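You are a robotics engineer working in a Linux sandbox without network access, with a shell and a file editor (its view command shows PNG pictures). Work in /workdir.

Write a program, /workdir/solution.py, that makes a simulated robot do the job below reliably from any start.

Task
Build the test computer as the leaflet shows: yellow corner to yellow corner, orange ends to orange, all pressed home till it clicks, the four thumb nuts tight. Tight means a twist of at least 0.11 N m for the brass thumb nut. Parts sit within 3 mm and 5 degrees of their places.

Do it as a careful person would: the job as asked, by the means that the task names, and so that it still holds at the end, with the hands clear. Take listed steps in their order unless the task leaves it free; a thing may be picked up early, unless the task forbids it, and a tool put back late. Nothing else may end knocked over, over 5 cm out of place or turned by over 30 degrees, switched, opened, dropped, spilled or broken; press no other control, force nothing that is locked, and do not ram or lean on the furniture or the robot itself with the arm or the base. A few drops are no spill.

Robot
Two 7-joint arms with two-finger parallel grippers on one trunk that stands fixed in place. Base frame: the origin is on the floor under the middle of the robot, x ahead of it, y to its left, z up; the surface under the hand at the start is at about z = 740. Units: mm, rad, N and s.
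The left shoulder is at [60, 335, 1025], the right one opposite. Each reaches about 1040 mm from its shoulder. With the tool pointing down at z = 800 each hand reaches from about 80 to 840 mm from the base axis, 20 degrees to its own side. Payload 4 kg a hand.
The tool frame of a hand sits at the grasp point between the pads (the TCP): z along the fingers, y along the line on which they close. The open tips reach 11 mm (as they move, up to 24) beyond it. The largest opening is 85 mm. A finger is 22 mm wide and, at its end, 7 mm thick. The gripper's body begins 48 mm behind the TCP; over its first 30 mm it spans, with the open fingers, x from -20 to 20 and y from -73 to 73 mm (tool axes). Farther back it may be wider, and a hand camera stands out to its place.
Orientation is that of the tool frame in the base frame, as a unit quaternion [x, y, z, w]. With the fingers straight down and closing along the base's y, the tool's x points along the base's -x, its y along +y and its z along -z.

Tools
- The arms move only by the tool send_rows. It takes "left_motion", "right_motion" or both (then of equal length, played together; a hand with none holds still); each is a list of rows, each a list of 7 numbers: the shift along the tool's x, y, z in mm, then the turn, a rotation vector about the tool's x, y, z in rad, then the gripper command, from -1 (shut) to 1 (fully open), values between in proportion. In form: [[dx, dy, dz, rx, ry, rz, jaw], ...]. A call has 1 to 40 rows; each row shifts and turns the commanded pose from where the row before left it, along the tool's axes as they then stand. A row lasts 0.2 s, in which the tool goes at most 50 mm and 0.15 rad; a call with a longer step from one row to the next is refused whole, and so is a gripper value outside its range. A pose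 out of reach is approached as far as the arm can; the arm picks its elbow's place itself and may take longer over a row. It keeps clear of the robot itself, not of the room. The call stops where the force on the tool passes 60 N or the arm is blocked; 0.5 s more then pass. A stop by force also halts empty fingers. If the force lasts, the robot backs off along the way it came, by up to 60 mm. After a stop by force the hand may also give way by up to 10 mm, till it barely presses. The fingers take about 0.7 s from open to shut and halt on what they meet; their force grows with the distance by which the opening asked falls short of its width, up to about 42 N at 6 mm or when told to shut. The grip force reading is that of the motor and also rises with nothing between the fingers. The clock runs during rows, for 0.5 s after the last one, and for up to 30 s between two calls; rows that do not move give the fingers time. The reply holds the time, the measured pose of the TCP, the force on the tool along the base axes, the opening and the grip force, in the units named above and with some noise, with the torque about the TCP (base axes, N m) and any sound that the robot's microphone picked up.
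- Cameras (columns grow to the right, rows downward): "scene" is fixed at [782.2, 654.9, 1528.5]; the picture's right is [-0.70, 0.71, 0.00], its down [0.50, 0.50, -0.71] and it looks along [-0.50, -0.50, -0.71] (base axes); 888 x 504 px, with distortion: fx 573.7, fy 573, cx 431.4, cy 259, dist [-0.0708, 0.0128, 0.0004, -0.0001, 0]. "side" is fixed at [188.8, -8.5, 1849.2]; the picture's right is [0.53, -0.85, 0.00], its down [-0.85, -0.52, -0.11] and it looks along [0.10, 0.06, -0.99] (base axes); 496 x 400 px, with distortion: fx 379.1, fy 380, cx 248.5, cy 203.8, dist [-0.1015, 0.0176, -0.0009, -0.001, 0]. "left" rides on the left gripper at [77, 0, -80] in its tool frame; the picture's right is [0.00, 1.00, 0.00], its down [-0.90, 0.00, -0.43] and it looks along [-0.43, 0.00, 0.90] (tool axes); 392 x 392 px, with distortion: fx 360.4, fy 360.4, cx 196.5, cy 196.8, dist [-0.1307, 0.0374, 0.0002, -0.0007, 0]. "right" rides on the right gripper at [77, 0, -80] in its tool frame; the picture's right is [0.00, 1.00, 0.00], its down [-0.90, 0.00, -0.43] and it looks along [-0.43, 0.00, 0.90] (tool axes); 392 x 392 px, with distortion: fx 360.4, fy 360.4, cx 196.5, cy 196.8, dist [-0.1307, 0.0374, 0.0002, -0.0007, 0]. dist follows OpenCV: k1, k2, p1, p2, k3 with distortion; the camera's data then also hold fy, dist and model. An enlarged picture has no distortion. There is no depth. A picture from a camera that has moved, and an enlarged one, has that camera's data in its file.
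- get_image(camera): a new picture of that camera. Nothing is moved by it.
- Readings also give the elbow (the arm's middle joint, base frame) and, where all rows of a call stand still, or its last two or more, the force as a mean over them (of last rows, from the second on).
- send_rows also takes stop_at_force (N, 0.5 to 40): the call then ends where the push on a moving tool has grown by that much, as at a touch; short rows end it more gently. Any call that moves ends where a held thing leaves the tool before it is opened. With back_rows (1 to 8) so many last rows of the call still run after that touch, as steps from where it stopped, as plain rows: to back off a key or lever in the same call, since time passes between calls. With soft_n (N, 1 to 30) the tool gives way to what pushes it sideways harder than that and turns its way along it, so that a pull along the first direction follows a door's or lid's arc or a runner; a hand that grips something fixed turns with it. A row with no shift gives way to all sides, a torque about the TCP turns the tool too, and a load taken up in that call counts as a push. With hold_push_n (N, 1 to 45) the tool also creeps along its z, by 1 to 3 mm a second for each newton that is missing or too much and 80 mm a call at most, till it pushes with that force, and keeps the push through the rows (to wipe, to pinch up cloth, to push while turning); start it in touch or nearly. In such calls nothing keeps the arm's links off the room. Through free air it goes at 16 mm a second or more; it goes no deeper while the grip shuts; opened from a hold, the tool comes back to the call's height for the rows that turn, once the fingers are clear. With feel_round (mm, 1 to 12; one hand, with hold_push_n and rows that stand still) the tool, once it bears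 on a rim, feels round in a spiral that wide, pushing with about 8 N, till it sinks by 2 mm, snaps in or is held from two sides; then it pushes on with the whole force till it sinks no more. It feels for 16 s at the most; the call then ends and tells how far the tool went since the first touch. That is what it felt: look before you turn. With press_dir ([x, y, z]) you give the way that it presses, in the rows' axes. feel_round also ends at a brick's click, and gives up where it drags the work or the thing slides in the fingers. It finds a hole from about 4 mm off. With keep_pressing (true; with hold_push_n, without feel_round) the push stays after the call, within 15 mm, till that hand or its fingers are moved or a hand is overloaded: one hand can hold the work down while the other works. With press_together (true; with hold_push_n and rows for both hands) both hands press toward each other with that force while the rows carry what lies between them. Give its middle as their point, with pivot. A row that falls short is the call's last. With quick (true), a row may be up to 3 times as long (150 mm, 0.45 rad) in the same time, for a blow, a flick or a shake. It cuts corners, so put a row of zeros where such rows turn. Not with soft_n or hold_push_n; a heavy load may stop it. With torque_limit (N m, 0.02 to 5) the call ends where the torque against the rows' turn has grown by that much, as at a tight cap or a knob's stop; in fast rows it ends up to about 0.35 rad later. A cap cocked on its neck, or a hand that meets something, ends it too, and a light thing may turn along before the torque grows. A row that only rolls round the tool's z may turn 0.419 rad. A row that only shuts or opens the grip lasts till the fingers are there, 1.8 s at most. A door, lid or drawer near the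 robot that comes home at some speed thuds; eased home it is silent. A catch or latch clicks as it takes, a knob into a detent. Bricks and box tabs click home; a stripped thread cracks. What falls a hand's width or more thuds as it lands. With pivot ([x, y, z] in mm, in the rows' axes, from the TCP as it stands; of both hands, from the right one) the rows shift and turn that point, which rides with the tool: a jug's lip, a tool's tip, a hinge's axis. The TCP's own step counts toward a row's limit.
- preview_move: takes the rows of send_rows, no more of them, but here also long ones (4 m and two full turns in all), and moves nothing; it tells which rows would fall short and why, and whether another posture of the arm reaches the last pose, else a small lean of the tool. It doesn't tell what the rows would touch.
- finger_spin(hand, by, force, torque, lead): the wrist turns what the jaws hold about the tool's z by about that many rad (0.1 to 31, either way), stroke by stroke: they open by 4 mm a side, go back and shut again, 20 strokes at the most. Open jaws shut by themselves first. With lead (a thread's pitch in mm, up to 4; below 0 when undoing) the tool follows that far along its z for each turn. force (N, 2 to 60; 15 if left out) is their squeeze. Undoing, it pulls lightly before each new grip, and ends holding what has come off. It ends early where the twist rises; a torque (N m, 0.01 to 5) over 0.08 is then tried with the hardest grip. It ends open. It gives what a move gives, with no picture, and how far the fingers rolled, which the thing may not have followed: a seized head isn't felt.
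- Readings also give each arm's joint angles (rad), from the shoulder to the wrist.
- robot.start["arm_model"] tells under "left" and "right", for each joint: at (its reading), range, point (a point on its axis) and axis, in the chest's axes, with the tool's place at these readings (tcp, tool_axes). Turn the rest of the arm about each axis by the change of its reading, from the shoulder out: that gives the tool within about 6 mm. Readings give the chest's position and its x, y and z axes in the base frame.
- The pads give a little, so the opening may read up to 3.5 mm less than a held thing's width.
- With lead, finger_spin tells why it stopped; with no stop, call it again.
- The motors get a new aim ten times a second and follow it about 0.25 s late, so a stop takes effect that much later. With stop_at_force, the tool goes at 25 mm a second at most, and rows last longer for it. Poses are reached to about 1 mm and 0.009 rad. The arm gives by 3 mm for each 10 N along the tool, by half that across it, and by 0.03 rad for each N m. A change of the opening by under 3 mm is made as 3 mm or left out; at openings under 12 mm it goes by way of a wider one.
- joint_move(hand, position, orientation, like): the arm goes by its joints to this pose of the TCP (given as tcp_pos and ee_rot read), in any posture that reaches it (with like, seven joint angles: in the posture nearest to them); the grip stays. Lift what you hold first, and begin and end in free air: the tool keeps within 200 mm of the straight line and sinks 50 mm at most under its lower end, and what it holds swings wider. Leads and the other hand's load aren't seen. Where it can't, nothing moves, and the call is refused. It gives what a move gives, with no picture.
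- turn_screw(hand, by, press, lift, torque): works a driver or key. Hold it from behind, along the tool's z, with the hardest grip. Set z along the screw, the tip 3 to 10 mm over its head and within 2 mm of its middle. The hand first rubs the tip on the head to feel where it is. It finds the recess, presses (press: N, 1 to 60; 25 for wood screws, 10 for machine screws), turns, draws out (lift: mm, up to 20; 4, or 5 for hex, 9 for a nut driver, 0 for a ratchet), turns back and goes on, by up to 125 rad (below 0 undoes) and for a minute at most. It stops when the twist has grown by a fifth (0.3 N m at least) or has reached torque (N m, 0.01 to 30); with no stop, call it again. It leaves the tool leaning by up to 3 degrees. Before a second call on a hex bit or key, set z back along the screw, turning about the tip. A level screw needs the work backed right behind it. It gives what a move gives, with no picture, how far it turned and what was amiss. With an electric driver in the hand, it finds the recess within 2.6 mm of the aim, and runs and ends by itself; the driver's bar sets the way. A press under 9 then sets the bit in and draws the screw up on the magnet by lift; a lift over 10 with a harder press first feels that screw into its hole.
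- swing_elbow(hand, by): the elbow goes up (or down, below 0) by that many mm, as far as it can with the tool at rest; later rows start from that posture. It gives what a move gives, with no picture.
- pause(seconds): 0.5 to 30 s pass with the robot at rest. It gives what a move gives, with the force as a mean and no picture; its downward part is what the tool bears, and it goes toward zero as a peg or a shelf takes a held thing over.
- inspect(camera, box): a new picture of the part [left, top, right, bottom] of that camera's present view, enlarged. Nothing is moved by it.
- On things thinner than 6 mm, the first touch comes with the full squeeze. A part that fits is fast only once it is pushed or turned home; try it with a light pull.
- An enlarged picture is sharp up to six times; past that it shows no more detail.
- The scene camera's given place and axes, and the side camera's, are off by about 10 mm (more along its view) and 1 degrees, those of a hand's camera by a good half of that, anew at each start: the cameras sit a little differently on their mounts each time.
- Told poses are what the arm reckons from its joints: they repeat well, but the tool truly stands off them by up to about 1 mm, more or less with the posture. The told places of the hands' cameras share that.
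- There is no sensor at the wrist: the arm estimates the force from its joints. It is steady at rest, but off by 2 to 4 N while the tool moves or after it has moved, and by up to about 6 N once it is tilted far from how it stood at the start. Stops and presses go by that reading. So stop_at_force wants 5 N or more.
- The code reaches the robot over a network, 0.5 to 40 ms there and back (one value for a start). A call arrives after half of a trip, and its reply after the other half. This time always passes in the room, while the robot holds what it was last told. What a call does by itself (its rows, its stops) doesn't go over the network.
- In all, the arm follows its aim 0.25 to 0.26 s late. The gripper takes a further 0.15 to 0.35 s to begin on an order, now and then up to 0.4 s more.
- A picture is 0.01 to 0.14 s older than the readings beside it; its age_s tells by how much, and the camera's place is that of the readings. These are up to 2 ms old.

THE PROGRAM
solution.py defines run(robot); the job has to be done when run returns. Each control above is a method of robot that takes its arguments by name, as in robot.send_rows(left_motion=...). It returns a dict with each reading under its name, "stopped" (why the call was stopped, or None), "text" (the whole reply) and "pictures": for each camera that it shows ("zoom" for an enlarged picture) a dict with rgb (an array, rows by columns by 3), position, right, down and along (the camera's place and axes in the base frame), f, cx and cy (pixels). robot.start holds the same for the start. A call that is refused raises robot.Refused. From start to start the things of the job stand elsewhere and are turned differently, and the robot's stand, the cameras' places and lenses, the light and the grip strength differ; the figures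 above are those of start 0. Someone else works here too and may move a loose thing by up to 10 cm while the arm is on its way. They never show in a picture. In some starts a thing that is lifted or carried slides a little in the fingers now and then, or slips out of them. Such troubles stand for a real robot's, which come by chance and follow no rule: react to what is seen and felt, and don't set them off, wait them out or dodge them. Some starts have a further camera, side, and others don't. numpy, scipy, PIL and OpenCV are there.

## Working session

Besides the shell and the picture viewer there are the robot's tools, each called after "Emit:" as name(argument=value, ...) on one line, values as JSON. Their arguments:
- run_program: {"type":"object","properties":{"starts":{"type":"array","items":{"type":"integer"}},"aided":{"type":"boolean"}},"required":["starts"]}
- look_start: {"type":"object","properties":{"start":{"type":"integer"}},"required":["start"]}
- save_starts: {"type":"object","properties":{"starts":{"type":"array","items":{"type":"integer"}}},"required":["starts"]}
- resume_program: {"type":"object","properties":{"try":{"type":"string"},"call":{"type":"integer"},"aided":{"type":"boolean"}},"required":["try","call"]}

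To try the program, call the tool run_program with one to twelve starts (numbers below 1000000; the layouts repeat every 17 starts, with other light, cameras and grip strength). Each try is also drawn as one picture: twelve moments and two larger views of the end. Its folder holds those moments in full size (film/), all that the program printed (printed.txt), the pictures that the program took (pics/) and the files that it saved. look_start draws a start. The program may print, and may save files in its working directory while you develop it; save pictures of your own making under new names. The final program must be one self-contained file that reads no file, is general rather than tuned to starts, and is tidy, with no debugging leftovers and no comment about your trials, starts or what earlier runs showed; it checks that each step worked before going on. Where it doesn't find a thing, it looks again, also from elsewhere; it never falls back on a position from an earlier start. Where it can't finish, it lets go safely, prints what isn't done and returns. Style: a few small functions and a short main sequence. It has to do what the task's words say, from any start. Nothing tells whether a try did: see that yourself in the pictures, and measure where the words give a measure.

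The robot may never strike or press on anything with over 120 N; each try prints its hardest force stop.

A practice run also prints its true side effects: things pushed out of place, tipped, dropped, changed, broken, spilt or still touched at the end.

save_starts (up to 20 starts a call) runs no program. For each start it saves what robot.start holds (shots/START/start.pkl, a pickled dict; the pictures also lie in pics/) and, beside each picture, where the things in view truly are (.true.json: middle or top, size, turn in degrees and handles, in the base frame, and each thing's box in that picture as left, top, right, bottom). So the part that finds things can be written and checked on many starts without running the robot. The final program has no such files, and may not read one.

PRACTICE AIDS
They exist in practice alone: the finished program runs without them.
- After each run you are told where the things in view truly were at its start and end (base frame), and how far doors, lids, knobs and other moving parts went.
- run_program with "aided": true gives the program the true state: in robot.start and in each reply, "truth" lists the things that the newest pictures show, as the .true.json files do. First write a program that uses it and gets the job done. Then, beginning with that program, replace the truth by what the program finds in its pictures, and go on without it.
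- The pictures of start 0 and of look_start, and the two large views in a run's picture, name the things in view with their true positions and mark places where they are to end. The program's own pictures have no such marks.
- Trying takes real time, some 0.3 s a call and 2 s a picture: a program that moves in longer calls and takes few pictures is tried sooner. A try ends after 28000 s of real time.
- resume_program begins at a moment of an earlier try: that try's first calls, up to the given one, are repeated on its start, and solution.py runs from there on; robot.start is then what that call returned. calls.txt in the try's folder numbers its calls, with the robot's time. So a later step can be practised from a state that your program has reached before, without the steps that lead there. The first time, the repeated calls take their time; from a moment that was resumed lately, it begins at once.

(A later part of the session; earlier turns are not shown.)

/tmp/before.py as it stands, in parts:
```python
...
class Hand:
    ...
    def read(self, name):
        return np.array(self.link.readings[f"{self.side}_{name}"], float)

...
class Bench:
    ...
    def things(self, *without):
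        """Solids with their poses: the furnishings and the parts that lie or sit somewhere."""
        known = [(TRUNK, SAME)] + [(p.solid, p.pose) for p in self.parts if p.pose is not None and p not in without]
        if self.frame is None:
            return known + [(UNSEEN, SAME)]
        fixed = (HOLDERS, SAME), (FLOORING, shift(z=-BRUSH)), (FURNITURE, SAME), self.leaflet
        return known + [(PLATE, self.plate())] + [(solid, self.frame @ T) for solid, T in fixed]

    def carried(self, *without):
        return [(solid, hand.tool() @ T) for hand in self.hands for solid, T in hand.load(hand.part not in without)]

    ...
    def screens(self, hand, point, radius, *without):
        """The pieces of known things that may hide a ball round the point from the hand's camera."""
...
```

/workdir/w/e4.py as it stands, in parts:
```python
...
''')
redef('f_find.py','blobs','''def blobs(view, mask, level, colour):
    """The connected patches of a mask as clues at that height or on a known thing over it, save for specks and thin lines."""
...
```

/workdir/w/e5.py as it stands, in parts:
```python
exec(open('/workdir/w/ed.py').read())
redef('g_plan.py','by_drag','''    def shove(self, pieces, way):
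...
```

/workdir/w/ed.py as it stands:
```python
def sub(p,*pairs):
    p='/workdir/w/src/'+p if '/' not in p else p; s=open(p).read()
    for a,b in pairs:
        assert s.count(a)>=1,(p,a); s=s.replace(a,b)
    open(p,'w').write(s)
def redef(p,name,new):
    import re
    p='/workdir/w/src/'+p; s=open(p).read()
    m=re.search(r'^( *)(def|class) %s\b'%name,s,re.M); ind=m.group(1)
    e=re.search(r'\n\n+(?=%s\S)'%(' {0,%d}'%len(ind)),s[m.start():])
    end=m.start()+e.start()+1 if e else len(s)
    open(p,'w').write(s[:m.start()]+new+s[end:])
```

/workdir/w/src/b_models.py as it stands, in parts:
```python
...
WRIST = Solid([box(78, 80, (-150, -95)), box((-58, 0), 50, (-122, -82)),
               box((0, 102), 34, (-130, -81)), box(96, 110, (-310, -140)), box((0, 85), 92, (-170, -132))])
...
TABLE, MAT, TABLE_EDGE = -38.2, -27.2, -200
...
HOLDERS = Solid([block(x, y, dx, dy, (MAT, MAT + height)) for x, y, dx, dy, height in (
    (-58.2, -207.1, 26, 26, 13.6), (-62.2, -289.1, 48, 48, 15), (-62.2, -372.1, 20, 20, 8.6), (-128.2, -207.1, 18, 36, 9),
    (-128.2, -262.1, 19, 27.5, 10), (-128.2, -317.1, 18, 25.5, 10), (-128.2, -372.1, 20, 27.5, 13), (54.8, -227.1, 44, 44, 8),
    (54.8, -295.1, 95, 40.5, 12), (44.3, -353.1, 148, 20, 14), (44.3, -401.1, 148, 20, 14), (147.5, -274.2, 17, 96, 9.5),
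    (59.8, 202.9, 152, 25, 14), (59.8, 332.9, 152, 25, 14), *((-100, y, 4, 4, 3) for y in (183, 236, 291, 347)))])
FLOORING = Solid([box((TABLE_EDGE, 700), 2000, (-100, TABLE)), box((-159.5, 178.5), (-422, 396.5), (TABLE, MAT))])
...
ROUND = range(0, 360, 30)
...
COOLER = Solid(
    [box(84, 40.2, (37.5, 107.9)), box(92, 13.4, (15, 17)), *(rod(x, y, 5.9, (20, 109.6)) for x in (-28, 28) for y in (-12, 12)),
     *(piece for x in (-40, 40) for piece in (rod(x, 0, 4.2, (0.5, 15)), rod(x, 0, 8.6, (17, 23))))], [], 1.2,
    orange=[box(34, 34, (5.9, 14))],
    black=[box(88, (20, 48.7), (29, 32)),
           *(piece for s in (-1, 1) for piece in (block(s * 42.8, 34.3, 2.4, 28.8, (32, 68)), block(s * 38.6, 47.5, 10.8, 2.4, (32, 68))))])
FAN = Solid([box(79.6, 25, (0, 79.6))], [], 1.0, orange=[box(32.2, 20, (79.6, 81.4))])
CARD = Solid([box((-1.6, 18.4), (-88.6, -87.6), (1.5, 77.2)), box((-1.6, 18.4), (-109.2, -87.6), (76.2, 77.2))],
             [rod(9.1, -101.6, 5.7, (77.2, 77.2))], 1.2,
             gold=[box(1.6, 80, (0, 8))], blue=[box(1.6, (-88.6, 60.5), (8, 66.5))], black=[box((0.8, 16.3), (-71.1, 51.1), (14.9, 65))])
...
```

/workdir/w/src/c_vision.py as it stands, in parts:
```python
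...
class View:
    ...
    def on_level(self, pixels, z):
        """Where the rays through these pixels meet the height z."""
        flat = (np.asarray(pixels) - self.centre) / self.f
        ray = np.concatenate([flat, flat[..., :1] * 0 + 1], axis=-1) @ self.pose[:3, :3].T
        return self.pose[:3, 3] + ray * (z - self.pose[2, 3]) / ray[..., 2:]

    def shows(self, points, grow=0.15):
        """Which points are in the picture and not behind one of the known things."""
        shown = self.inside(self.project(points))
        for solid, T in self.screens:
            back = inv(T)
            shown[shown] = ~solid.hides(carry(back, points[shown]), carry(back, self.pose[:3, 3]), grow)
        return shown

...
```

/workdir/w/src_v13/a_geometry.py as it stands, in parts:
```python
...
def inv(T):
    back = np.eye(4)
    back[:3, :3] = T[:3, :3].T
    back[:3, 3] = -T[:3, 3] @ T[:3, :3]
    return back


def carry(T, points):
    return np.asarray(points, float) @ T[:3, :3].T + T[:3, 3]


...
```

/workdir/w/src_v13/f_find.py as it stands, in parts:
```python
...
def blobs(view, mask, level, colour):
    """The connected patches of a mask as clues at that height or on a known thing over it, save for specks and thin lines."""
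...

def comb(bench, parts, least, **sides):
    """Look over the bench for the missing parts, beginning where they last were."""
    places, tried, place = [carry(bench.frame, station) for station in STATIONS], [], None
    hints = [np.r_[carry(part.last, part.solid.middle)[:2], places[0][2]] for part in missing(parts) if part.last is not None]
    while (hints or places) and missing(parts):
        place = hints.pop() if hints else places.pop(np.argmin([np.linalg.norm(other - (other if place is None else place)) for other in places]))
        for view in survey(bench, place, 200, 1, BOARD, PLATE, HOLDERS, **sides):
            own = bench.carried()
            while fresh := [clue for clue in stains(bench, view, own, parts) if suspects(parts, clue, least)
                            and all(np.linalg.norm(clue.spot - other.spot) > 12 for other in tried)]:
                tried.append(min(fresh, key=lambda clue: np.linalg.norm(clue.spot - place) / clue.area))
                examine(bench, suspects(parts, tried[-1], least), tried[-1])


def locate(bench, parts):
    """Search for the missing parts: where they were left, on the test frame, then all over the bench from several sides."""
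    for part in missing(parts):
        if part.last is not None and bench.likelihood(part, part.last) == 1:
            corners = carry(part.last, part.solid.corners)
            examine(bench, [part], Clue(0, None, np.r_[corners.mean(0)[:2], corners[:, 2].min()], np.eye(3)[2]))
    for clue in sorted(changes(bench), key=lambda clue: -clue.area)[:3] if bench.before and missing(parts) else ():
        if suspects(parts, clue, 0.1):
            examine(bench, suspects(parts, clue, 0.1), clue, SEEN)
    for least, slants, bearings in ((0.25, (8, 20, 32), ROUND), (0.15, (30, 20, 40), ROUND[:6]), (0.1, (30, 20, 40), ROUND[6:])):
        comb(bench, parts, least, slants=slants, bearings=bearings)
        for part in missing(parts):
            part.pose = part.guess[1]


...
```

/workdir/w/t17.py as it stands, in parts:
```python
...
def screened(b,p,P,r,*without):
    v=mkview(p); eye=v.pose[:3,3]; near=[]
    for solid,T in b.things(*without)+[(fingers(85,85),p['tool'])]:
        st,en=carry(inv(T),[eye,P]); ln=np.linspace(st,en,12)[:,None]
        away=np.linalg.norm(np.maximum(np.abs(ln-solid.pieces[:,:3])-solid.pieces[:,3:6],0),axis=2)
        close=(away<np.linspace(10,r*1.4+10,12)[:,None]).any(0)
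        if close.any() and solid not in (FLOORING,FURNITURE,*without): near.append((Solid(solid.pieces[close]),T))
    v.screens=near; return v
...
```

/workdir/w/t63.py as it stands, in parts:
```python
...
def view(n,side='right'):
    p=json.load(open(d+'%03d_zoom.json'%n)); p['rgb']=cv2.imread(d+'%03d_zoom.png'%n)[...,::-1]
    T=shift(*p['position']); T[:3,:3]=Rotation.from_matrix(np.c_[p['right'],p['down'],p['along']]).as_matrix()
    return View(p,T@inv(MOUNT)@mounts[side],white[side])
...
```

View /workdir/w/b.png

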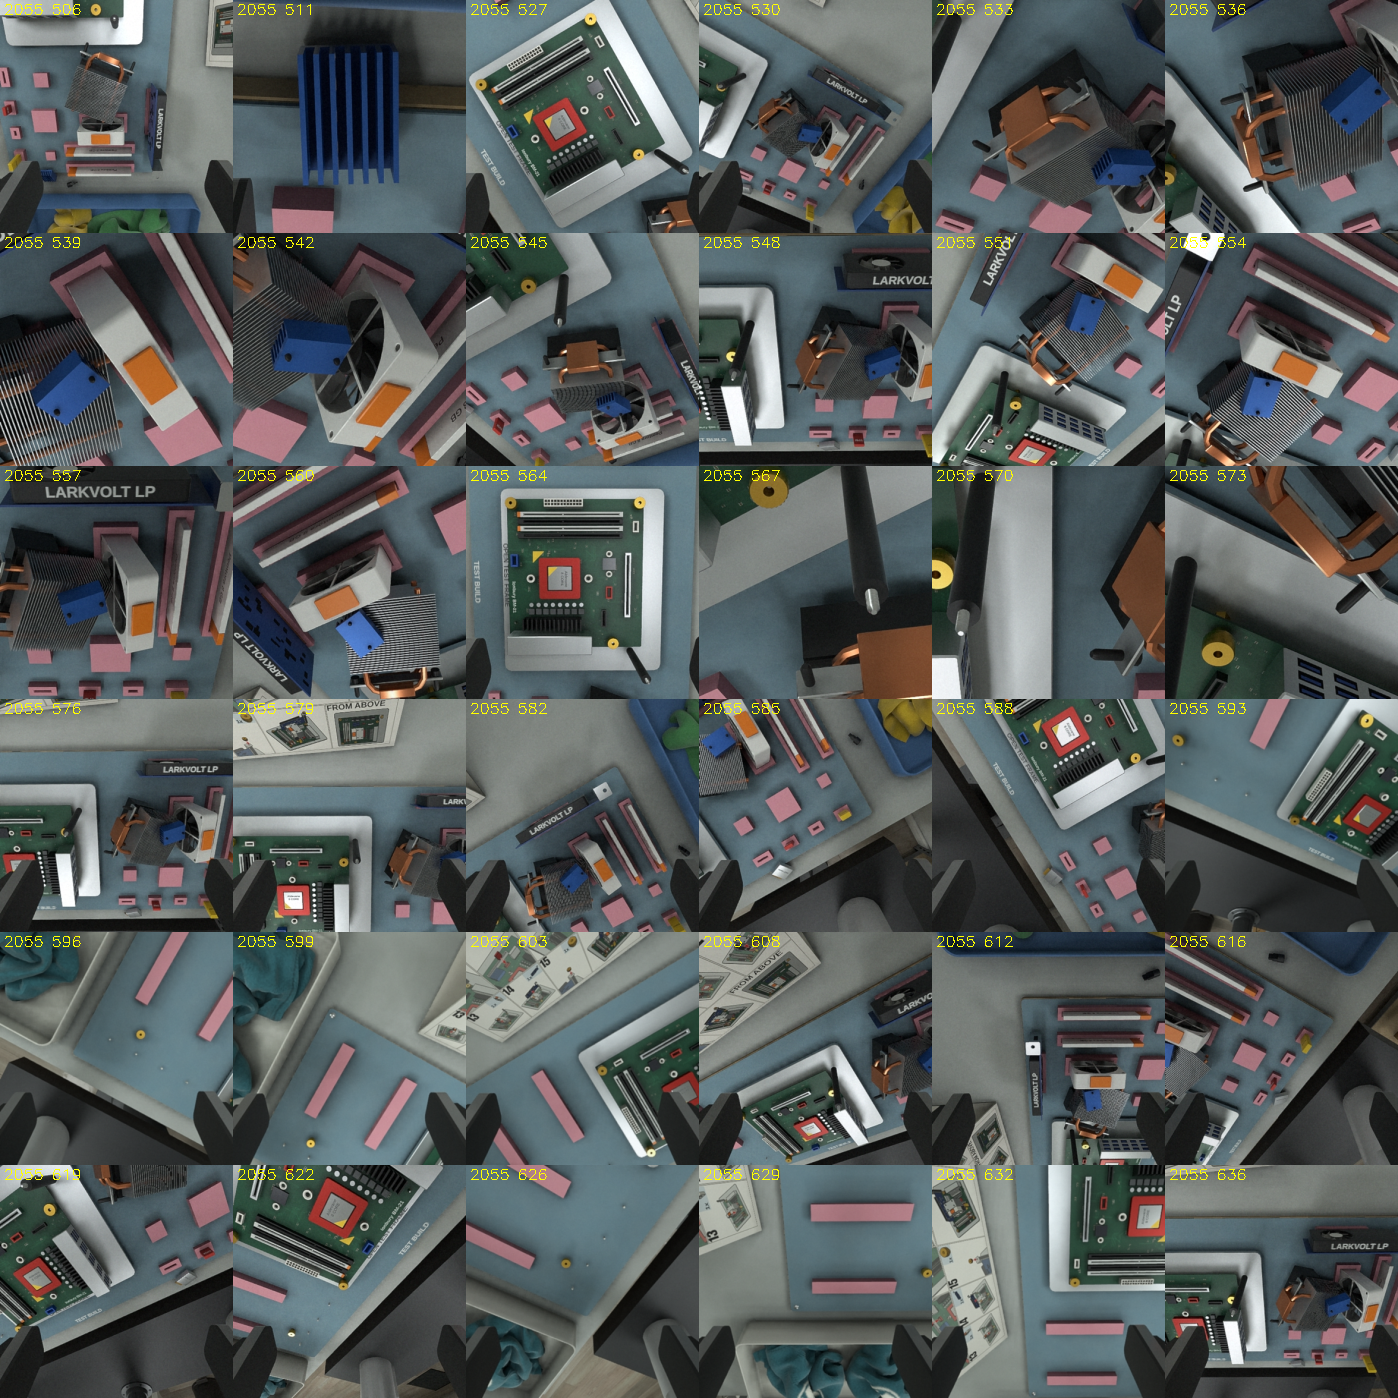

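View /workdir/w/a.png

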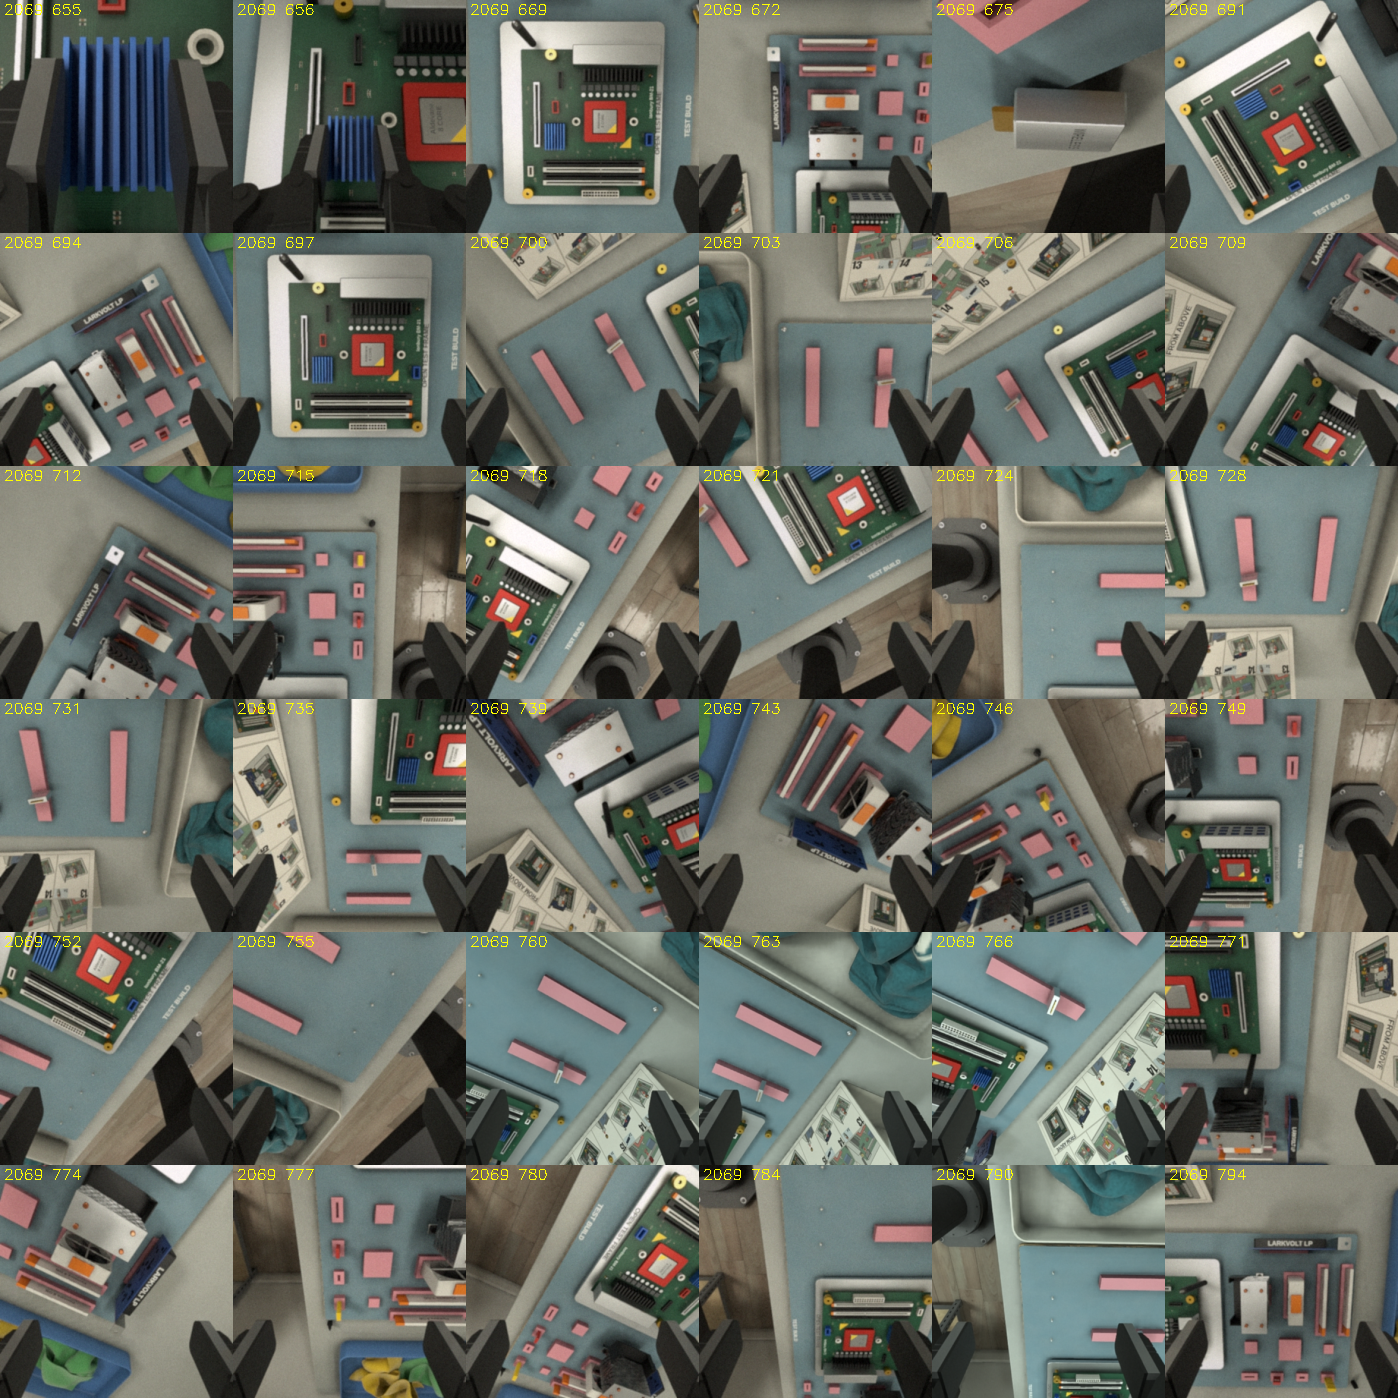

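```bash
cd /workdir; sed -n 1,75p w/src/c_vision.py; sed -n 148,245p w/src/c_vision.py; cat w/tools.py; grep -n -A22 'def look' w/src/d_arm.py
```

```text
# ---------------------------------------------------------------- pictures

# Ranges of hue, saturation and brightness against the picture as a whole.
COLOURS = {"red": ((-14, 9), (0.58, 1), (0.15, 9)), "orange": ((8, 32), (0.45, 1), (0.15, 9)), "gold": ((32, 66), (0.3, 1), (0.15, 9)),
           "green": ((100, 180), (0.25, 1), (0.1, 9)), "blue": ((208, 250), (0.5, 1), (0.05, 9)), "teal": ((170, 230), (0.13, 0.5), (0.35, 9)),
           "pink": ((-35, 14), (0.2, 0.6), (0.4, 9)), "black": ((-60, 300), (0, 0.4), (0, 0.45)), "pale": ((-60, 300), (0, 0.17), (0.4, 9)),
           "grey": ((-60, 300), (0, 0.17), (0, 9))}


def cast(rgb):
    """A camera's colour cast, from the greyer half of a picture."""
    tints = (rgb / (rgb.mean(axis=2, keepdims=True) + 1e-3))[(rgb.min(axis=2) > 20) & (rgb.max(axis=2) < 250)]
    spread = np.ptp(tints, axis=1)
    return np.median(tints[spread <= np.median(spread)], axis=0)


class View:
    """An enlarged picture with the true pose of its camera."""

    def __init__(self, picture, pose, white, screens=()):
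        self.rgb, self.pose, self.screens, self.masks = (picture["rgb"] / white).astype(np.float32), pose, list(screens), {}
        self.f, self.centre = picture["f"], np.array([picture["cx"], picture["cy"]]) - 0.5
        self.size = np.array(self.rgb.shape[1::-1])
        self.smooth = cv2.GaussianBlur(self.rgb, (0, 0), 0.9)
        self.slopes = [cv2.Sobel(22 * np.sqrt(self.smooth + 4), -1, *d, scale=1 / 8) for d in ((1, 0), (0, 1))]

    def mask(self, colour):
        if not self.masks:
            hue, saturation, value = cv2.split(cv2.cvtColor(self.smooth, cv2.COLOR_RGB2HSV))
            channels = (hue + 60) % 360 - 60, saturation, value / np.percentile(value, 70)
            self.masks = {name: np.all([(low <= c) & (c <= high) for c, (low, high) in zip(channels, ranges)], axis=0)
                          for name, ranges in COLOURS.items()}
        return self.masks[colour]

    def project(self, points):
        c = carry(inv(self.pose), points)
        return self.centre + self.f * c[..., :2] / np.maximum(c[..., 2:], 1.0)

    def inside(self, pixels, rim=3):
        return np.all((pixels > rim) & (pixels < self.size - 1 - rim), axis=-1)

    def on_level(self, pixels, z):
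        """Where the rays through these pixels meet the height z."""
        flat = (np.asarray(pixels) - self.centre) / self.f
        ray = np.concatenate([flat, flat[..., :1] * 0 + 1], axis=-1) @ self.pose[:3, :3].T
        return self.pose[:3, 3] + ray * (z - self.pose[2, 3]) / ray[..., 2:]

    def shows(self, points, grow=0.15):
        """Which points are in the picture and not behind one of the known things."""
        shown = self.inside(self.project(points))
        for solid, T in self.screens:
            back = inv(T)
            shown[shown] = ~solid.hides(carry(back, points[shown]), carry(back, self.pose[:3, 3]), grow)
        return shown

    def visible_edges(self, solid, T):
        eye = carry(inv(T), self.pose[:3, 3])
        points = solid.edge_points(solid.edges, eye)
        shown = self.shows(carry(T, points))
        shown[shown] = ~solid.hides(points[shown], eye)
        return solid.edges[shown]

    def trace(self, solid, T, rows):
        """The points of these edge rows, their pixels and their normals in the picture."""
        points = carry(T, solid.edge_points(rows, carry(inv(T), self.pose[:3, 3])))
        pixels = self.project(points)
        along = unit(self.project(points + 0.1 * rows[:, 4:7] @ T[:3, :3].T) - pixels)
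        return points, pixels, along[:, ::-1] * (1, -1)

    def contrast(self, pixels, normals):
        """The slope of colour across the given normals, less that along the edges."""
        gx, gy = (sample(s, pixels) for s in self.slopes)
        nx, ny = normals[..., :1], normals[..., 1:]


def evidence(view, colours, size):
    """Maps, at size pixels a cell, of what speaks for an edge in each of eight directions and for each colour."""
    kernel, maps = np.ones((int(size) // 2 * 2 + 1,) * 2, np.uint8), []
    for a in np.arange(8) * np.pi / 8:
        across, along = (np.linalg.norm(view.slopes[0] * np.cos(b) + view.slopes[1] * np.sin(b), axis=2) for b in (a, a + np.pi / 2))
        strength = np.maximum(across - 1.5 * along, 0).astype(np.float32)
        spread = cv2.GaussianBlur(cv2.dilate(strength / (strength + 2 * FAINT), kernel), (0, 0), size / 2.5)
        maps.append(spread - 0.6 * cv2.blur(spread, (int(5 * size),) * 2) - 0.1)
    for mask in map(view.mask, colours):
        reward = min(-np.log(mask.mean() + 1e-3) / 3, 1)
        maps.append(PAINT * (cv2.blur(mask.astype(np.float32), kernel.shape) * (reward + 0.5) - 0.5))
    return np.array([cv2.resize(100 * m, None, fx=1 / size, fy=1 / size, interpolation=cv2.INTER_AREA) for m in maps], np.int8)


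PAINT = 0.7


def match_table(view, solid, poses, size, span):
    """For each pose, the evidence for it when it is shifted by up to span cells in the picture."""
    pad, few = 2 * span + 1, len(poses) > 99
    maps = np.pad(evidence(view, solid.painted, size), ((0, 0), (pad, pad), (pad, pad)))
    windows = np.lib.stride_tricks.sliding_window_view(maps, (pad, pad), axis=(1, 2))
    rows = solid.edges[np.random.default_rng(0).permutation(len(solid.edges))[:240 if few else 2000]]
    patches = solid.patches[0][::4 if few else 1]
    paints = 8 + np.arange(len(solid.patches[0]))[::4 if few else 1] // 150
    table = []
    for batch in np.array_split(poses, len(poses) // 200 + 1):
        R, t = batch[:, :3, :3], batch[:, None, :3, 3]
        eyes = (view.pose[:3, 3] - t) @ R
        points = np.concatenate([solid.edge_points(rows, eyes[:, 0]), np.tile(patches, (len(batch), 1, 1))], axis=1)
        shown = ~solid.hides(points, eyes)
        points = points @ R.transpose(0, 2, 1) + t
        shown[shown] = view.shows(points[shown])
        pixels = view.project(points)
        along = view.project(points[:, :len(rows)] + 0.1 * rows[:, 4:7] @ R.transpose(0, 2, 1)) - pixels[:, :len(rows)]
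        kinds = np.c_[np.round(np.arctan2(along[..., 0], -along[..., 1]) * 8 / np.pi).astype(int) % 8, np.tile(paints, (len(batch), 1))]
        x, y = np.moveaxis(((pixels + 0.5) / size).astype(int) + span + 1, -1, 0)
        table += [windows[kinds[i, k], y[i, k], x[i, k]].sum(0, np.float32) for i, k in enumerate(shown)]
    return np.array(table)


def search(solid, poses, views, reach, cell, best=1, axes=SAME):
    """The poses, shifted by up to reach (mm along each of the axes), that match the views best."""
    poses = np.array(poses)
    moves = np.array(list(itertools.product(*[cell * np.arange(-(r // cell), r // cell + 1) for r in reach]))) @ axes[:3, :3].T
    middle, scores = np.mean([carry(T, solid.middle) for T in poses], axis=0), 0
    for view in views:
        size = cell * view.f / carry(inv(view.pose), middle)[2]
        cells = np.round((view.project(middle + moves) - view.project(middle)) / size).astype(int)
        span = np.abs(cells).max()
        scores += match_table(view, solid, poses, size, span)[:, cells[:, 1] + span, cells[:, 0] + span]
    return [shift(*moves[scores[i].argmax()]) @ poses[i] for i in np.argsort(-scores.max(1))[:best]]


@functools.cache
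def attitudes(rolls):
    """Turns that point z everywhere, each rolled about z through so many degrees."""
    tilts = np.degrees(np.arccos(np.linspace(1, -1, 170)))
    return np.array([turn("z", 137.5 * k) @ turn("y", tilt) @ turn("z", roll) for k, tilt in enumerate(tilts) for roll in range(0, rolls, 15)])


WOBBLES = np.array([twist((0, 0, 0, *v)) for v in itertools.product(np.radians(np.arange(-24, 25, 8)), repeat=3)])


def recognise(part, views, clue, likelihood):
    """The pose, however it is turned, in which the part lies with the clue's colour on the clue's ray; with its score."""
    def unlike(T, others, degrees):
        return all(apart(T, other @ turn("z", angle))[1] > degrees for other in others for angle in part.turns)

    def weigh(guesses, reach):
        for T, score in (fit(solid, guess, views, reach, slack=0.6) for guess in guesses):
            fits.append((T, score * colouring(solid, T, views, clue.colour) * likelihood(part, T)))
        fits.sort(key=lambda found: -found[1])

    solid, fits, tried, turns = part.solid, [], [], attitudes(360 // len(part.turns))
    cell, anchor, body = solid.radius / 9, solid.paint(clue.colour).mean(0), shift(*solid.pieces[solid.body, :3])
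    heights = -((solid.corners - anchor) @ turns[:, 2, :3].T).min(0)
    poses = np.array([shift(*clue.spot + clue.rise * height) @ R for R, height in zip(turns, heights)]) @ shift(*-anchor)
    for reach, step, distinct in [(6 + 4 * cell, cell, 22)] + [(3 * cell, cell / 2, 7)] * 6:
        guesses = []
        for T in search(solid, poses, views, (reach, reach, min(reach, 12 + step)), step, 60):
            if len(guesses) < 8 and unlike(T, guesses, distinct):
                guesses.append(T)
        weigh(guesses, 1.5 * step)
        fresh = [T for T, _ in fits if unlike(T, tried, 14)]
        if not fresh or tried and not 0.2 < fits[0][1] < 0.6:
            break
        tried.append(fresh[0])
        poses = fresh[0] @ shift(*solid.middle) @ WOBBLES @ shift(*-solid.middle)
    weigh([fits[0][0] @ body @ turn(axis, degrees) @ inv(body) for axis in "xyz" for degrees in (90, 180, 270)], cell)
    return fits[0]
import glob,pickle,sys,os,re,time
import numpy as np
for _f in sorted(glob.glob('/workdir/w/src/[a-y]_*.py')): exec(compile(open(_f).read(),_f,'exec'))
from PIL import Image,ImageDraw
from scipy.optimize import least_squares
np.set_printoptions(precision=2,suppress=True,linewidth=200)
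def load(run):
    S=pickle.load(open(glob.glob(f'/workdir/runs/{run}')[0]+'/shots.pkl','rb'))
    if 'start' in S:
        w={c:cast(S['start'][c]['rgb']) for c in ('left','right')}
        for p in S.values():
            if 'side' in p and 'tool' in p: p['white']=w[p['side']]
    return S
def mkview(p,mount=None,screens=()):
    v=View(p,p['tool']@(p['mount'] if mount is None else mount),p.get('white',np.ones(3)),screens); v.tool=p['tool']; return v
def mont(ims,cols,out='/workdir/w/a.png',names=None,scale=1):
    w=max(i.shape[1] for i in ims);h=max(i.shape[0] for i in ims)
    W=Image.new('RGB',(w*cols,h*((len(ims)+cols-1)//cols)))
    for k,i in enumerate(ims):
        im=Image.fromarray(np.ascontiguousarray(i))
        if names: ImageDraw.Draw(im).text((3,3),names[k],fill=(255,0,255))
        W.paste(im,((k%cols)*w,(k//cols)*h))
    if scale!=1: W=W.resize((int(W.width*scale),int(W.height*scale)),Image.LANCZOS)
    W.save(out)
def overlay(v,things,k=1,gain=1):
    im=cv2.resize(np.clip(v.rgb.astype(float)*gain,0,255).astype(np.uint8),None,fx=k,fy=k,interpolation=cv2.INTER_CUBIC)
    for j,(s,T) in enumerate(things):
        for u in v.trace(s,T,v.visible_edges(s,T))[1]:
            x,y=np.round((u+.5)*k-.5).astype(int); im[y:y+1+(k>1),x:x+1+(k>1)]=[(255,0,255),(0,255,0),(0,255,255)][j%3]
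    return im
def ortho(views,T,ar,br,res,tick=10,gain=1):
    "plane z=0 of frame T; image columns = frame x (ar), rows = frame y (br)"
    a=np.arange(*ar,res);b=np.arange(*br,res);A,B=np.meshgrid(a,b);P=carry(T,np.stack([A,B,A*0],-1))
    im=np.zeros(A.shape+(3,),np.uint8);best=np.full(A.shape,-1e9)
    for v in views:
        u=v.project(P);q=np.where(v.inside(u,1),-np.abs(u-v.size/2).max(-1),-2e9);m=q>best
        im[m]=sample(np.clip(v.rgb*float(gain),0,255).astype(np.uint8),u)[m];best=np.maximum(best,q)
    im=Image.fromarray(im);d=ImageDraw.Draw(im)
    xs=np.arange(np.ceil(ar[0]/tick)*tick,ar[1],tick);ys=np.arange(np.ceil(br[0]/tick)*tick,br[1],tick)
    for x in xs:
        d.text(((x-ar[0])/res-6,1),'%g'%x,fill=(255,255,0))
        for y in ys: d.rectangle([(x-ar[0])/res,(y-br[0])/res]*2,fill=(255,0,255)); d.point([((x-ar[0])/res+i,(y-br[0])/res+j) for i,j in((1,0),(-1,0),(0,1),(0,-1))],fill=(255,0,255))
    for y in ys: d.text((1,(y-br[0])/res-5),'%g'%y,fill=(255,255,0))
    return np.array(im)
def refine(solid,groups,fixed=(),reaches=(1.5,1,.7,.5,.4,.3,.25,.2,.2),sig=1.0,freeT=True,sigT=(3,.02),flat=True):
    """groups: list of [T, views]; refine piece params (lo/hi faces) and per-group poses. returns solid, sd"""
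    P=solid.drawn.copy();n=len(P);npc=len(solid.pieces);P0=P.copy()
    # params per piece: centre(3), half(3)
    for reach in reaches:
        s=Solid(P[:npc],P[npc:],solid.spacing)
        N=6*n+6*len(groups);H=np.zeros((N,N));g=np.zeros(N)
        for gi,(T,views) in enumerate(groups):
            for v in views:
                rows=v.visible_edges(s,T)
                if len(rows)<3: continue
                pts,px,nr=v.trace(s,T,rows);pc=s.drawn[rows[:,0].astype(int)]
                rows=rows.copy();rows[:,1:4]=(carry(inv(T),pts)-pc[:,:3])/np.maximum(pc[:,3:6],1e-6)
                ray=carry(inv(v.pose),pts);sc=v.f/ray[:,2].mean();win=max(reach*sc,1.5)
                miss,d=v.nearest_edges(px,nr,win)
                pull=np.c_[nr,-(nr*ray[:,:2]).sum(1)/ray[:,2]]*v.f/ray[:,2:]@v.pose[:3,:3].T@T[:3,:3]
                J=np.zeros((len(pts),N));k=rows[:,0].astype(int);ar=np.arange(len(pts))
                for a in range(3):
                    J[ar,6*k+a]=pull[:,a]
                    J[ar,6*k+3+np.where((P[k,6]>0)&(a==1),0,a)]+=pull[:,a]*rows[:,1+a]
                J[:,6*n+6*gi:6*n+6*gi+6]=np.c_[pull,np.cross(carry(inv(T),pts),pull)]
                w=d**2/(1+(2*miss/win)**2)**2/win**2
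                H+=J.T@(J*w[:,None]);g+=J.T@(w*miss)
        pr=np.full((n,6),sig**-2.)
        for k in fixed:
            if isinstance(k,tuple): pr[k[0],list(k[1:])]=1e8
            else: pr[k]=1e8
        pr[:,3:][P0[:,3:6]==0]=1e8;pr[P0[:,6]>0,4]=1e8
        pt=np.tile(np.repeat(np.array(sigT)**-2.,3),len(groups))*(1 if freeT else 1e9)
        H+=np.diag(np.r_[pr.ravel(),pt]);dP=(P-P0)[:,:6];dP[P0[:,6]>0,4]=0;g[:6*n]-=(pr*dP).ravel()
        x=np.linalg.solve(H,g)
        P[:,:6]+=x[:6*n].reshape(n,6);P[:,3:6]=np.where(P0[:,3:6]==0,0,np.abs(P[:,3:6]));r=P[:,6]>0;P[r,4]=P[r,3]
        for gi,G in enumerate(groups): G[0]=G[0]@twist(x[6*n+6*gi:][:6])
    sd=np.sqrt(np.diag(np.linalg.inv(H)))[:6*n].reshape(n,6)
    return Solid(P[:npc],P[npc:],solid.spacing),sd
def show(s,sd=None,names=None):
    for k,p in enumerate(s.drawn):
        print('%2d %-8s %s c(%.2f, %.2f) size(%.2f, %.2f) z(%.2f, %.2f)'%(k,names[k] if names else '','rod' if p[6] else 'box',p[0],p[1],2*p[3],2*p[4],p[2]-p[5],p[2]+p[5]),'' if sd is None else 'sd %.2f'%sd[k,:5].max())
def stations(S,prefix,mount=None):
    ks=[k for k in S if re.match(prefix,k)];st=sorted({k.rsplit('_',1)[0] for k in ks})
    return {s:[mkview(S[k],mount) for k in ks if k.rsplit('_',1)[0]==s] for s in st}
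DEG=np.array([1,1,1,57.2958,57.2958,57.2958])
def survey(run,side='right'):
    S=load(run);M=pickle.load(open('/workdir/w/mm.pkl','rb'))[run,side,85]
    return S,M
def sv(run,name,side='right'):
    S,M=survey(run,side);return {k:mkview(p,M) for k,p in S.items() if k.split('_')[0]==name}
import json
def rundir(pat=None):
    return sorted(glob.glob('/workdir/runs/'+(pat or '*')))[-1]
def meta(d):
    out=[];f=open(d+'/meta.pkl','rb')
    while True:
        try: out.append(pickle.load(f))
        except Exception: break
    return {m['view']:m for m in out if 'view' in m},[m for m in out if 'view' not in m]
def getview(d,V,call):
    m=V[call];calls=[int(l.split()[0]) for l in open(d+'/calls.txt') if l.split()[-1]=='inspect']
    fs=sorted(glob.glob(d+'/pics/*_zoom.json'),key=lambda f:int(os.path.basename(f).split('_')[0]))
    f=fs[calls.index(call)-len(calls)]
    p=json.load(open(f));p['rgb']=np.array(Image.open(f[:-4]+'png').convert('RGB'))
    v=View(p,m['pose'],m['white'],[(Solid(s),T) for s,T in m['screens']]);v.tool=m['tool'];v.call=call;return v
198:    def look(self, point, radius, screens=()):
199-        """An enlarged picture of a ball round the point."""
200-        ray = carry(inv(self.tool() @ self.mount), point)
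201-        flat, (k1, k2) = ray[:2] / ray[2], self.lens["dist"][:2]
202-        square = min(flat @ flat, 1.0)
203-        centre = self.lens["f"] * flat * (1 + k1 * square + k2 * square ** 2) + (self.lens["cx"], self.lens["cy"])
204-        size = np.array(self.lens["rgb"].shape[1::-1])
205-        half = np.clip(self.lens["f"] * radius / ray[2], 32, size.min() / 2)
206-        centre = np.clip(centre, half, size - half)
207-        window = [int(round(v)) for v in (*(centre - half), *(centre + half))]
208-        picture = self.link.robot.inspect(camera=self.side, box=window)["pictures"]["zoom"]
209-        T = shift(*self.read("tcp_pos"))
210-        T[:3, :3] = Rotation.from_matrix(np.c_[picture["right"], picture["down"], picture["along"]] @ MOUNT[:3, :3].T).as_matrix()
211-        view = View(picture, T @ self.mount, self.white, screens)
212-        view.hand, view.tool = self, T
213-        return view
214-
215-
216-def viewpoint(point, distance, bearing, slant):
217-    """The tool pose from which the camera sees the point, looking toward bearing at slant degrees from plumb."""
218-    return shift(*point) @ turn("z", bearing) @ turn("y", -slant) @ DOWN @ turn("z", 90) @ shift(z=-distance) @ inv(MOUNT)
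```

```bash
cd /workdir; sed -n 34,48p w/src/b_models.py; grep -n -A8 'def paint' w/src/a_geometry.py; cat runs/044_start2069/pics/995_zoom.json | head -c 600; echo; python3 - <<'EOF'
exec(open('/workdir/w/ed.py').read())
redef('f_find.py','stains','''def uncovered(bench, view, mask, level):
    """The share of a mask that lies on the table, as no screen of the view covers it."""
    rows, columns = np.nonzero(mask)
    spots, mask = view.on_level(np.c_[columns, rows], level), mask.copy()
    mask[rows, columns] = view.shows(spots, 4) & (carry(inv(bench.frame), spots)[:, 0] > TABLE_EDGE + 1)
    return mask


def stains(bench, view, parts):
    """Patches of the parts' colours on the mat and the table that no known thing accounts for."""
    floor, found = bench.frame[2, 3] + TABLE + 5, []
    for colour in {colour for part in parts for colour in part.solid.painted} - {"pale"}:
        mask = view.mask(colour) & (view.mask("grey") | (colour != "black"))
        found += blobs(view, uncovered(bench, view, mask, floor), floor, colour)
    return found


def oddities(bench, view, parts):
    """Fainter signs: what on the mat is neither mat nor holder, and colours on tall loose parts that are not their own."""
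    level, known, mat = bench.frame[2, 3] + MAT, view.screens, FLOORING.pieces[1]
    spots = carry(inv(bench.frame), view.on_level(np.dstack(np.meshgrid(*map(np.arange, view.size))), level))
    mask = np.all(np.abs(spots - mat[:3])[..., :2] < mat[3:5] - 3, axis=2) & ~view.mask("bluish") & ~view.mask("reddish")
    found = blobs(view, uncovered(bench, view, mask, level), level, None)
    for colour in {colour for part in parts for colour in part.solid.painted} - {"pale", "black"}:
        view.screens = [(solid, T) for solid, T in known if solid not in (COOLER, FAN, CARD) or colour in solid.painted]
        mask, view.screens = uncovered(bench, view, view.mask(colour), level), known
        found += blobs(view, mask, level, colour)
    return found
''')
sub('c_vision.py',('''           "grey": ((-60, 300), (0, 0.17), (0, 9))}''','''           "grey": ((-60, 300), (0, 0.17), (0, 9)), "bluish": ((160, 240), (0.12, 1), (0, 9)), "reddish": ((-60, 14), (0.2, 1), (0, 9))}'''))
sub('f_find.py',
 ("def comb(bench, parts, least, **sides):","def comb(bench, parts, signs, least, **sides):"),
 ("            own = bench.carried()\n            while fresh := [clue for clue in stains(bench, view, own, parts) if",
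  "            own = bench.carried()\n            while fresh := [clue for clue in signs(bench, screened(bench, view, own), parts) if"),
 ("    for least, slants, bearings in ((0.25, (8, 20, 32), ROUND), (0.15, (30, 20, 40), ROUND[:6]), (0.1, (30, 20, 40), ROUND[6:])):\n        comb(bench, parts, least, slants",
  "    for signs, least, slants, bearings in ((stains, 0.25, (8, 20, 32), ROUND), (stains, 0.15, (30, 20, 40), ROUND[:6]),\n                                           (stains, 0.1, (30, 20, 40), ROUND[6:]), (oddities, 0.1, (20, 8, 32), ROUND)):\n        comb(bench, parts, signs, least, slants"),
 ("def uncovered(bench",'''def screened(bench, view, own):
    """The view, with the robot's own fingers and all that is known to lie on the bench as its screens."""
    view.screens = [(solid, T) for solid, T in bench.things() + own if solid not in (WRIST, FLOORING, HOLDERS)]
    return view


def uncovered(bench'''))
EOF
diff w/src_v13/f_find.py w/src/f_find.py | head -90; ls runs/044_start2055/pics | sort -n | head -24 | tr '\n' ' '
```

```text
TABLE, MAT, TABLE_EDGE = -38.2, -27.2, -200
LANE = -88  # the line along the mat that runs between the table's edge and the tall loose parts
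STUDS = [(52, -96), (86, 96), (-86, 96), (-86, -68)]
POST = (81.1, -116.1)
PLATE = Solid([box((-107.6, 127.6), (-146.6, 122.6), (-21.6, -13.6)), rod(*POST, 10.6, (-13.6, 79.3)), rod(*POST, 3.7, (79.3, 87.5)),
               *(rod(*stud, 8.4, (-13.6, -1.6)) for stud in STUDS), *(rod(*stud, 3.8, (-1.6, 8.2)) for stud in STUDS)],
              [block(0, y, 121, 41, (-13.6, -13.6)) for y in (-60, 0, 60)], 1.5)
STUD = Solid([rod(0, 0, 3.8, (0, 8.2))], [rod(0, 0, 1.7, (10.4, 10.4))], 0.25)
HOLDERS = Solid([block(x, y, dx, dy, (MAT, MAT + height)) for x, y, dx, dy, height in (
    (-58.2, -207.1, 26, 26, 13.6), (-62.2, -289.1, 48, 48, 15), (-62.2, -372.1, 20, 20, 8.6), (-128.2, -207.1, 18, 36, 9),
    (-128.2, -262.1, 19, 27.5, 10), (-128.2, -317.1, 18, 25.5, 10), (-128.2, -372.1, 20, 27.5, 13), (54.8, -227.1, 44, 44, 8),
    (54.8, -295.1, 95, 40.5, 12), (44.3, -353.1, 148, 20, 14), (44.3, -401.1, 148, 20, 14), (147.5, -274.2, 17, 96, 9.5),
    (59.8, 202.9, 152, 25, 14), (59.8, 332.9, 152, 25, 14), *((-100, y, 4, 4, 3) for y in (183, 236, 291, 347)))])
FLOORING = Solid([box((TABLE_EDGE, 700), 2000, (-100, TABLE)), box((-159.5, 178.5), (-422, 396.5), (TABLE, MAT))])
KIT = Solid(PLATE.pieces[1:], PLATE.drawn[len(PLATE.pieces):], 4, pink=HOLDERS.pieces, teal=FLOORING.pieces[1:], pale=PLATE.pieces[:1])
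131:    def paint(self, colour):
132-        """Points on the faces of that colour, or with no colour the corners."""
133-        return self.patches[0][self.patches[1] == colour] if colour else self.corners
134-
135-    def spread(self, half):
136-        n = round(2 * half / self.spacing)
137-        return (np.arange(n) + 0.5) * 2 / max(n, 1) - 1
138-
139-    def edge_points(self, rows, eye):
{"position": [483.7, -469.2, 1127.8], "right": [-0.5018, -0.865, -0.0009], "down": [-0.8566, 0.4968, 0.1393], "along": [-0.1201, 0.0707, -0.9902], "f": 347.4, "cx": 192.8, "cy": 204.7, "age_s": 0.039}
149,150c149,150
< def stains(bench, view, own, parts):
<     """Patches of the parts' colours on the mat and the table that no known thing accounts for."""
---
> def screened(bench, view, own):
>     """The view, with the robot's own fingers and all that is known to lie on the bench as its screens."""
151a152,164
>     return view
> 
> 
> def uncovered(bench, view, mask, level):
>     """The share of a mask that lies on the table, as no screen of the view covers it."""
>     rows, columns = np.nonzero(mask)
>     spots, mask = view.on_level(np.c_[columns, rows], level), mask.copy()
>     mask[rows, columns] = view.shows(spots, 4) & (carry(inv(bench.frame), spots)[:, 0] > TABLE_EDGE + 1)
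>     return mask
> 
> 
> def stains(bench, view, parts):
>     """Patches of the parts' colours on the mat and the table that no known thing accounts for."""
155,158c168,181
<         rows, columns = np.nonzero(mask)
<         spots = view.on_level(np.c_[columns, rows], floor)
<         mask[rows, columns] = view.shows(spots, 4) & (carry(inv(bench.frame), spots)[:, 0] > TABLE_EDGE + 1)
<         found += blobs(view, mask, floor, colour)
---
>         found += blobs(view, uncovered(bench, view, mask, floor), floor, colour)
>     return found
> 
> 
> def oddities(bench, view, parts):
>     """Fainter signs: what on the mat is neither mat nor holder, and colours on tall loose parts that are not their own."""
>     level, known, mat = bench.frame[2, 3] + MAT, view.screens, FLOORING.pieces[1]
>     spots = carry(inv(bench.frame), view.on_level(np.dstack(np.meshgrid(*map(np.arange, view.size))), level))
>     mask = np.all(np.abs(spots - mat[:3])[..., :2] < mat[3:5] - 3, axis=2) & ~view.mask("bluish") & ~view.mask("reddish")
>     found = blobs(view, uncovered(bench, view, mask, level), level, None)
>     for colour in {colour for part in parts for colour in part.solid.painted} - {"pale", "black"}:
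>         view.screens = [(solid, T) for solid, T in known if solid not in (COOLER, FAN, CARD) or colour in solid.painted]
>         mask, view.screens = uncovered(bench, view, view.mask(colour), level), known
>         found += blobs(view, mask, level, colour)
211c234
< def comb(bench, parts, least, **sides):
---
> def comb(bench, parts, signs, least, **sides):
219c242
<             while fresh := [clue for clue in stains(bench, view, own, parts) if suspects(parts, clue, least)
---
>             while fresh := [clue for clue in signs(bench, screened(bench, view, own), parts) if suspects(parts, clue, least)
234,235c257,259
<     for least, slants, bearings in ((0.25, (8, 20, 32), ROUND), (0.15, (30, 20, 40), ROUND[:6]), (0.1, (30, 20, 40), ROUND[6:])):
<         comb(bench, parts, least, slants=slants, bearings=bearings)
---
>     for signs, least, slants, bearings in ((stains, 0.25, (8, 20, 32), ROUND), (stains, 0.15, (30, 20, 40), ROUND[:6]),
>                                            (stains, 0.1, (30, 20, 40), ROUND[6:]), (oddities, 0.1, (20, 8, 32), ROUND)):
>         comb(bench, parts, signs, least, slants=slants, bearings=bearings)
000_left.json 000_left.png 000_right.json 000_right.png 000_scene.json 000_scene.png 000_side.json 000_side.png 002_zoom.json 002_zoom.png 003_zoom.json 003_zoom.png 005_zoom.json 005_zoom.png 006_zoom.json 006_zoom.png 007_zoom.json 007_zoom.png 013_zoom.json 013_zoom.png 017_zoom.json 017_zoom.png 020_zoom.json 020_zoom.png 
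```

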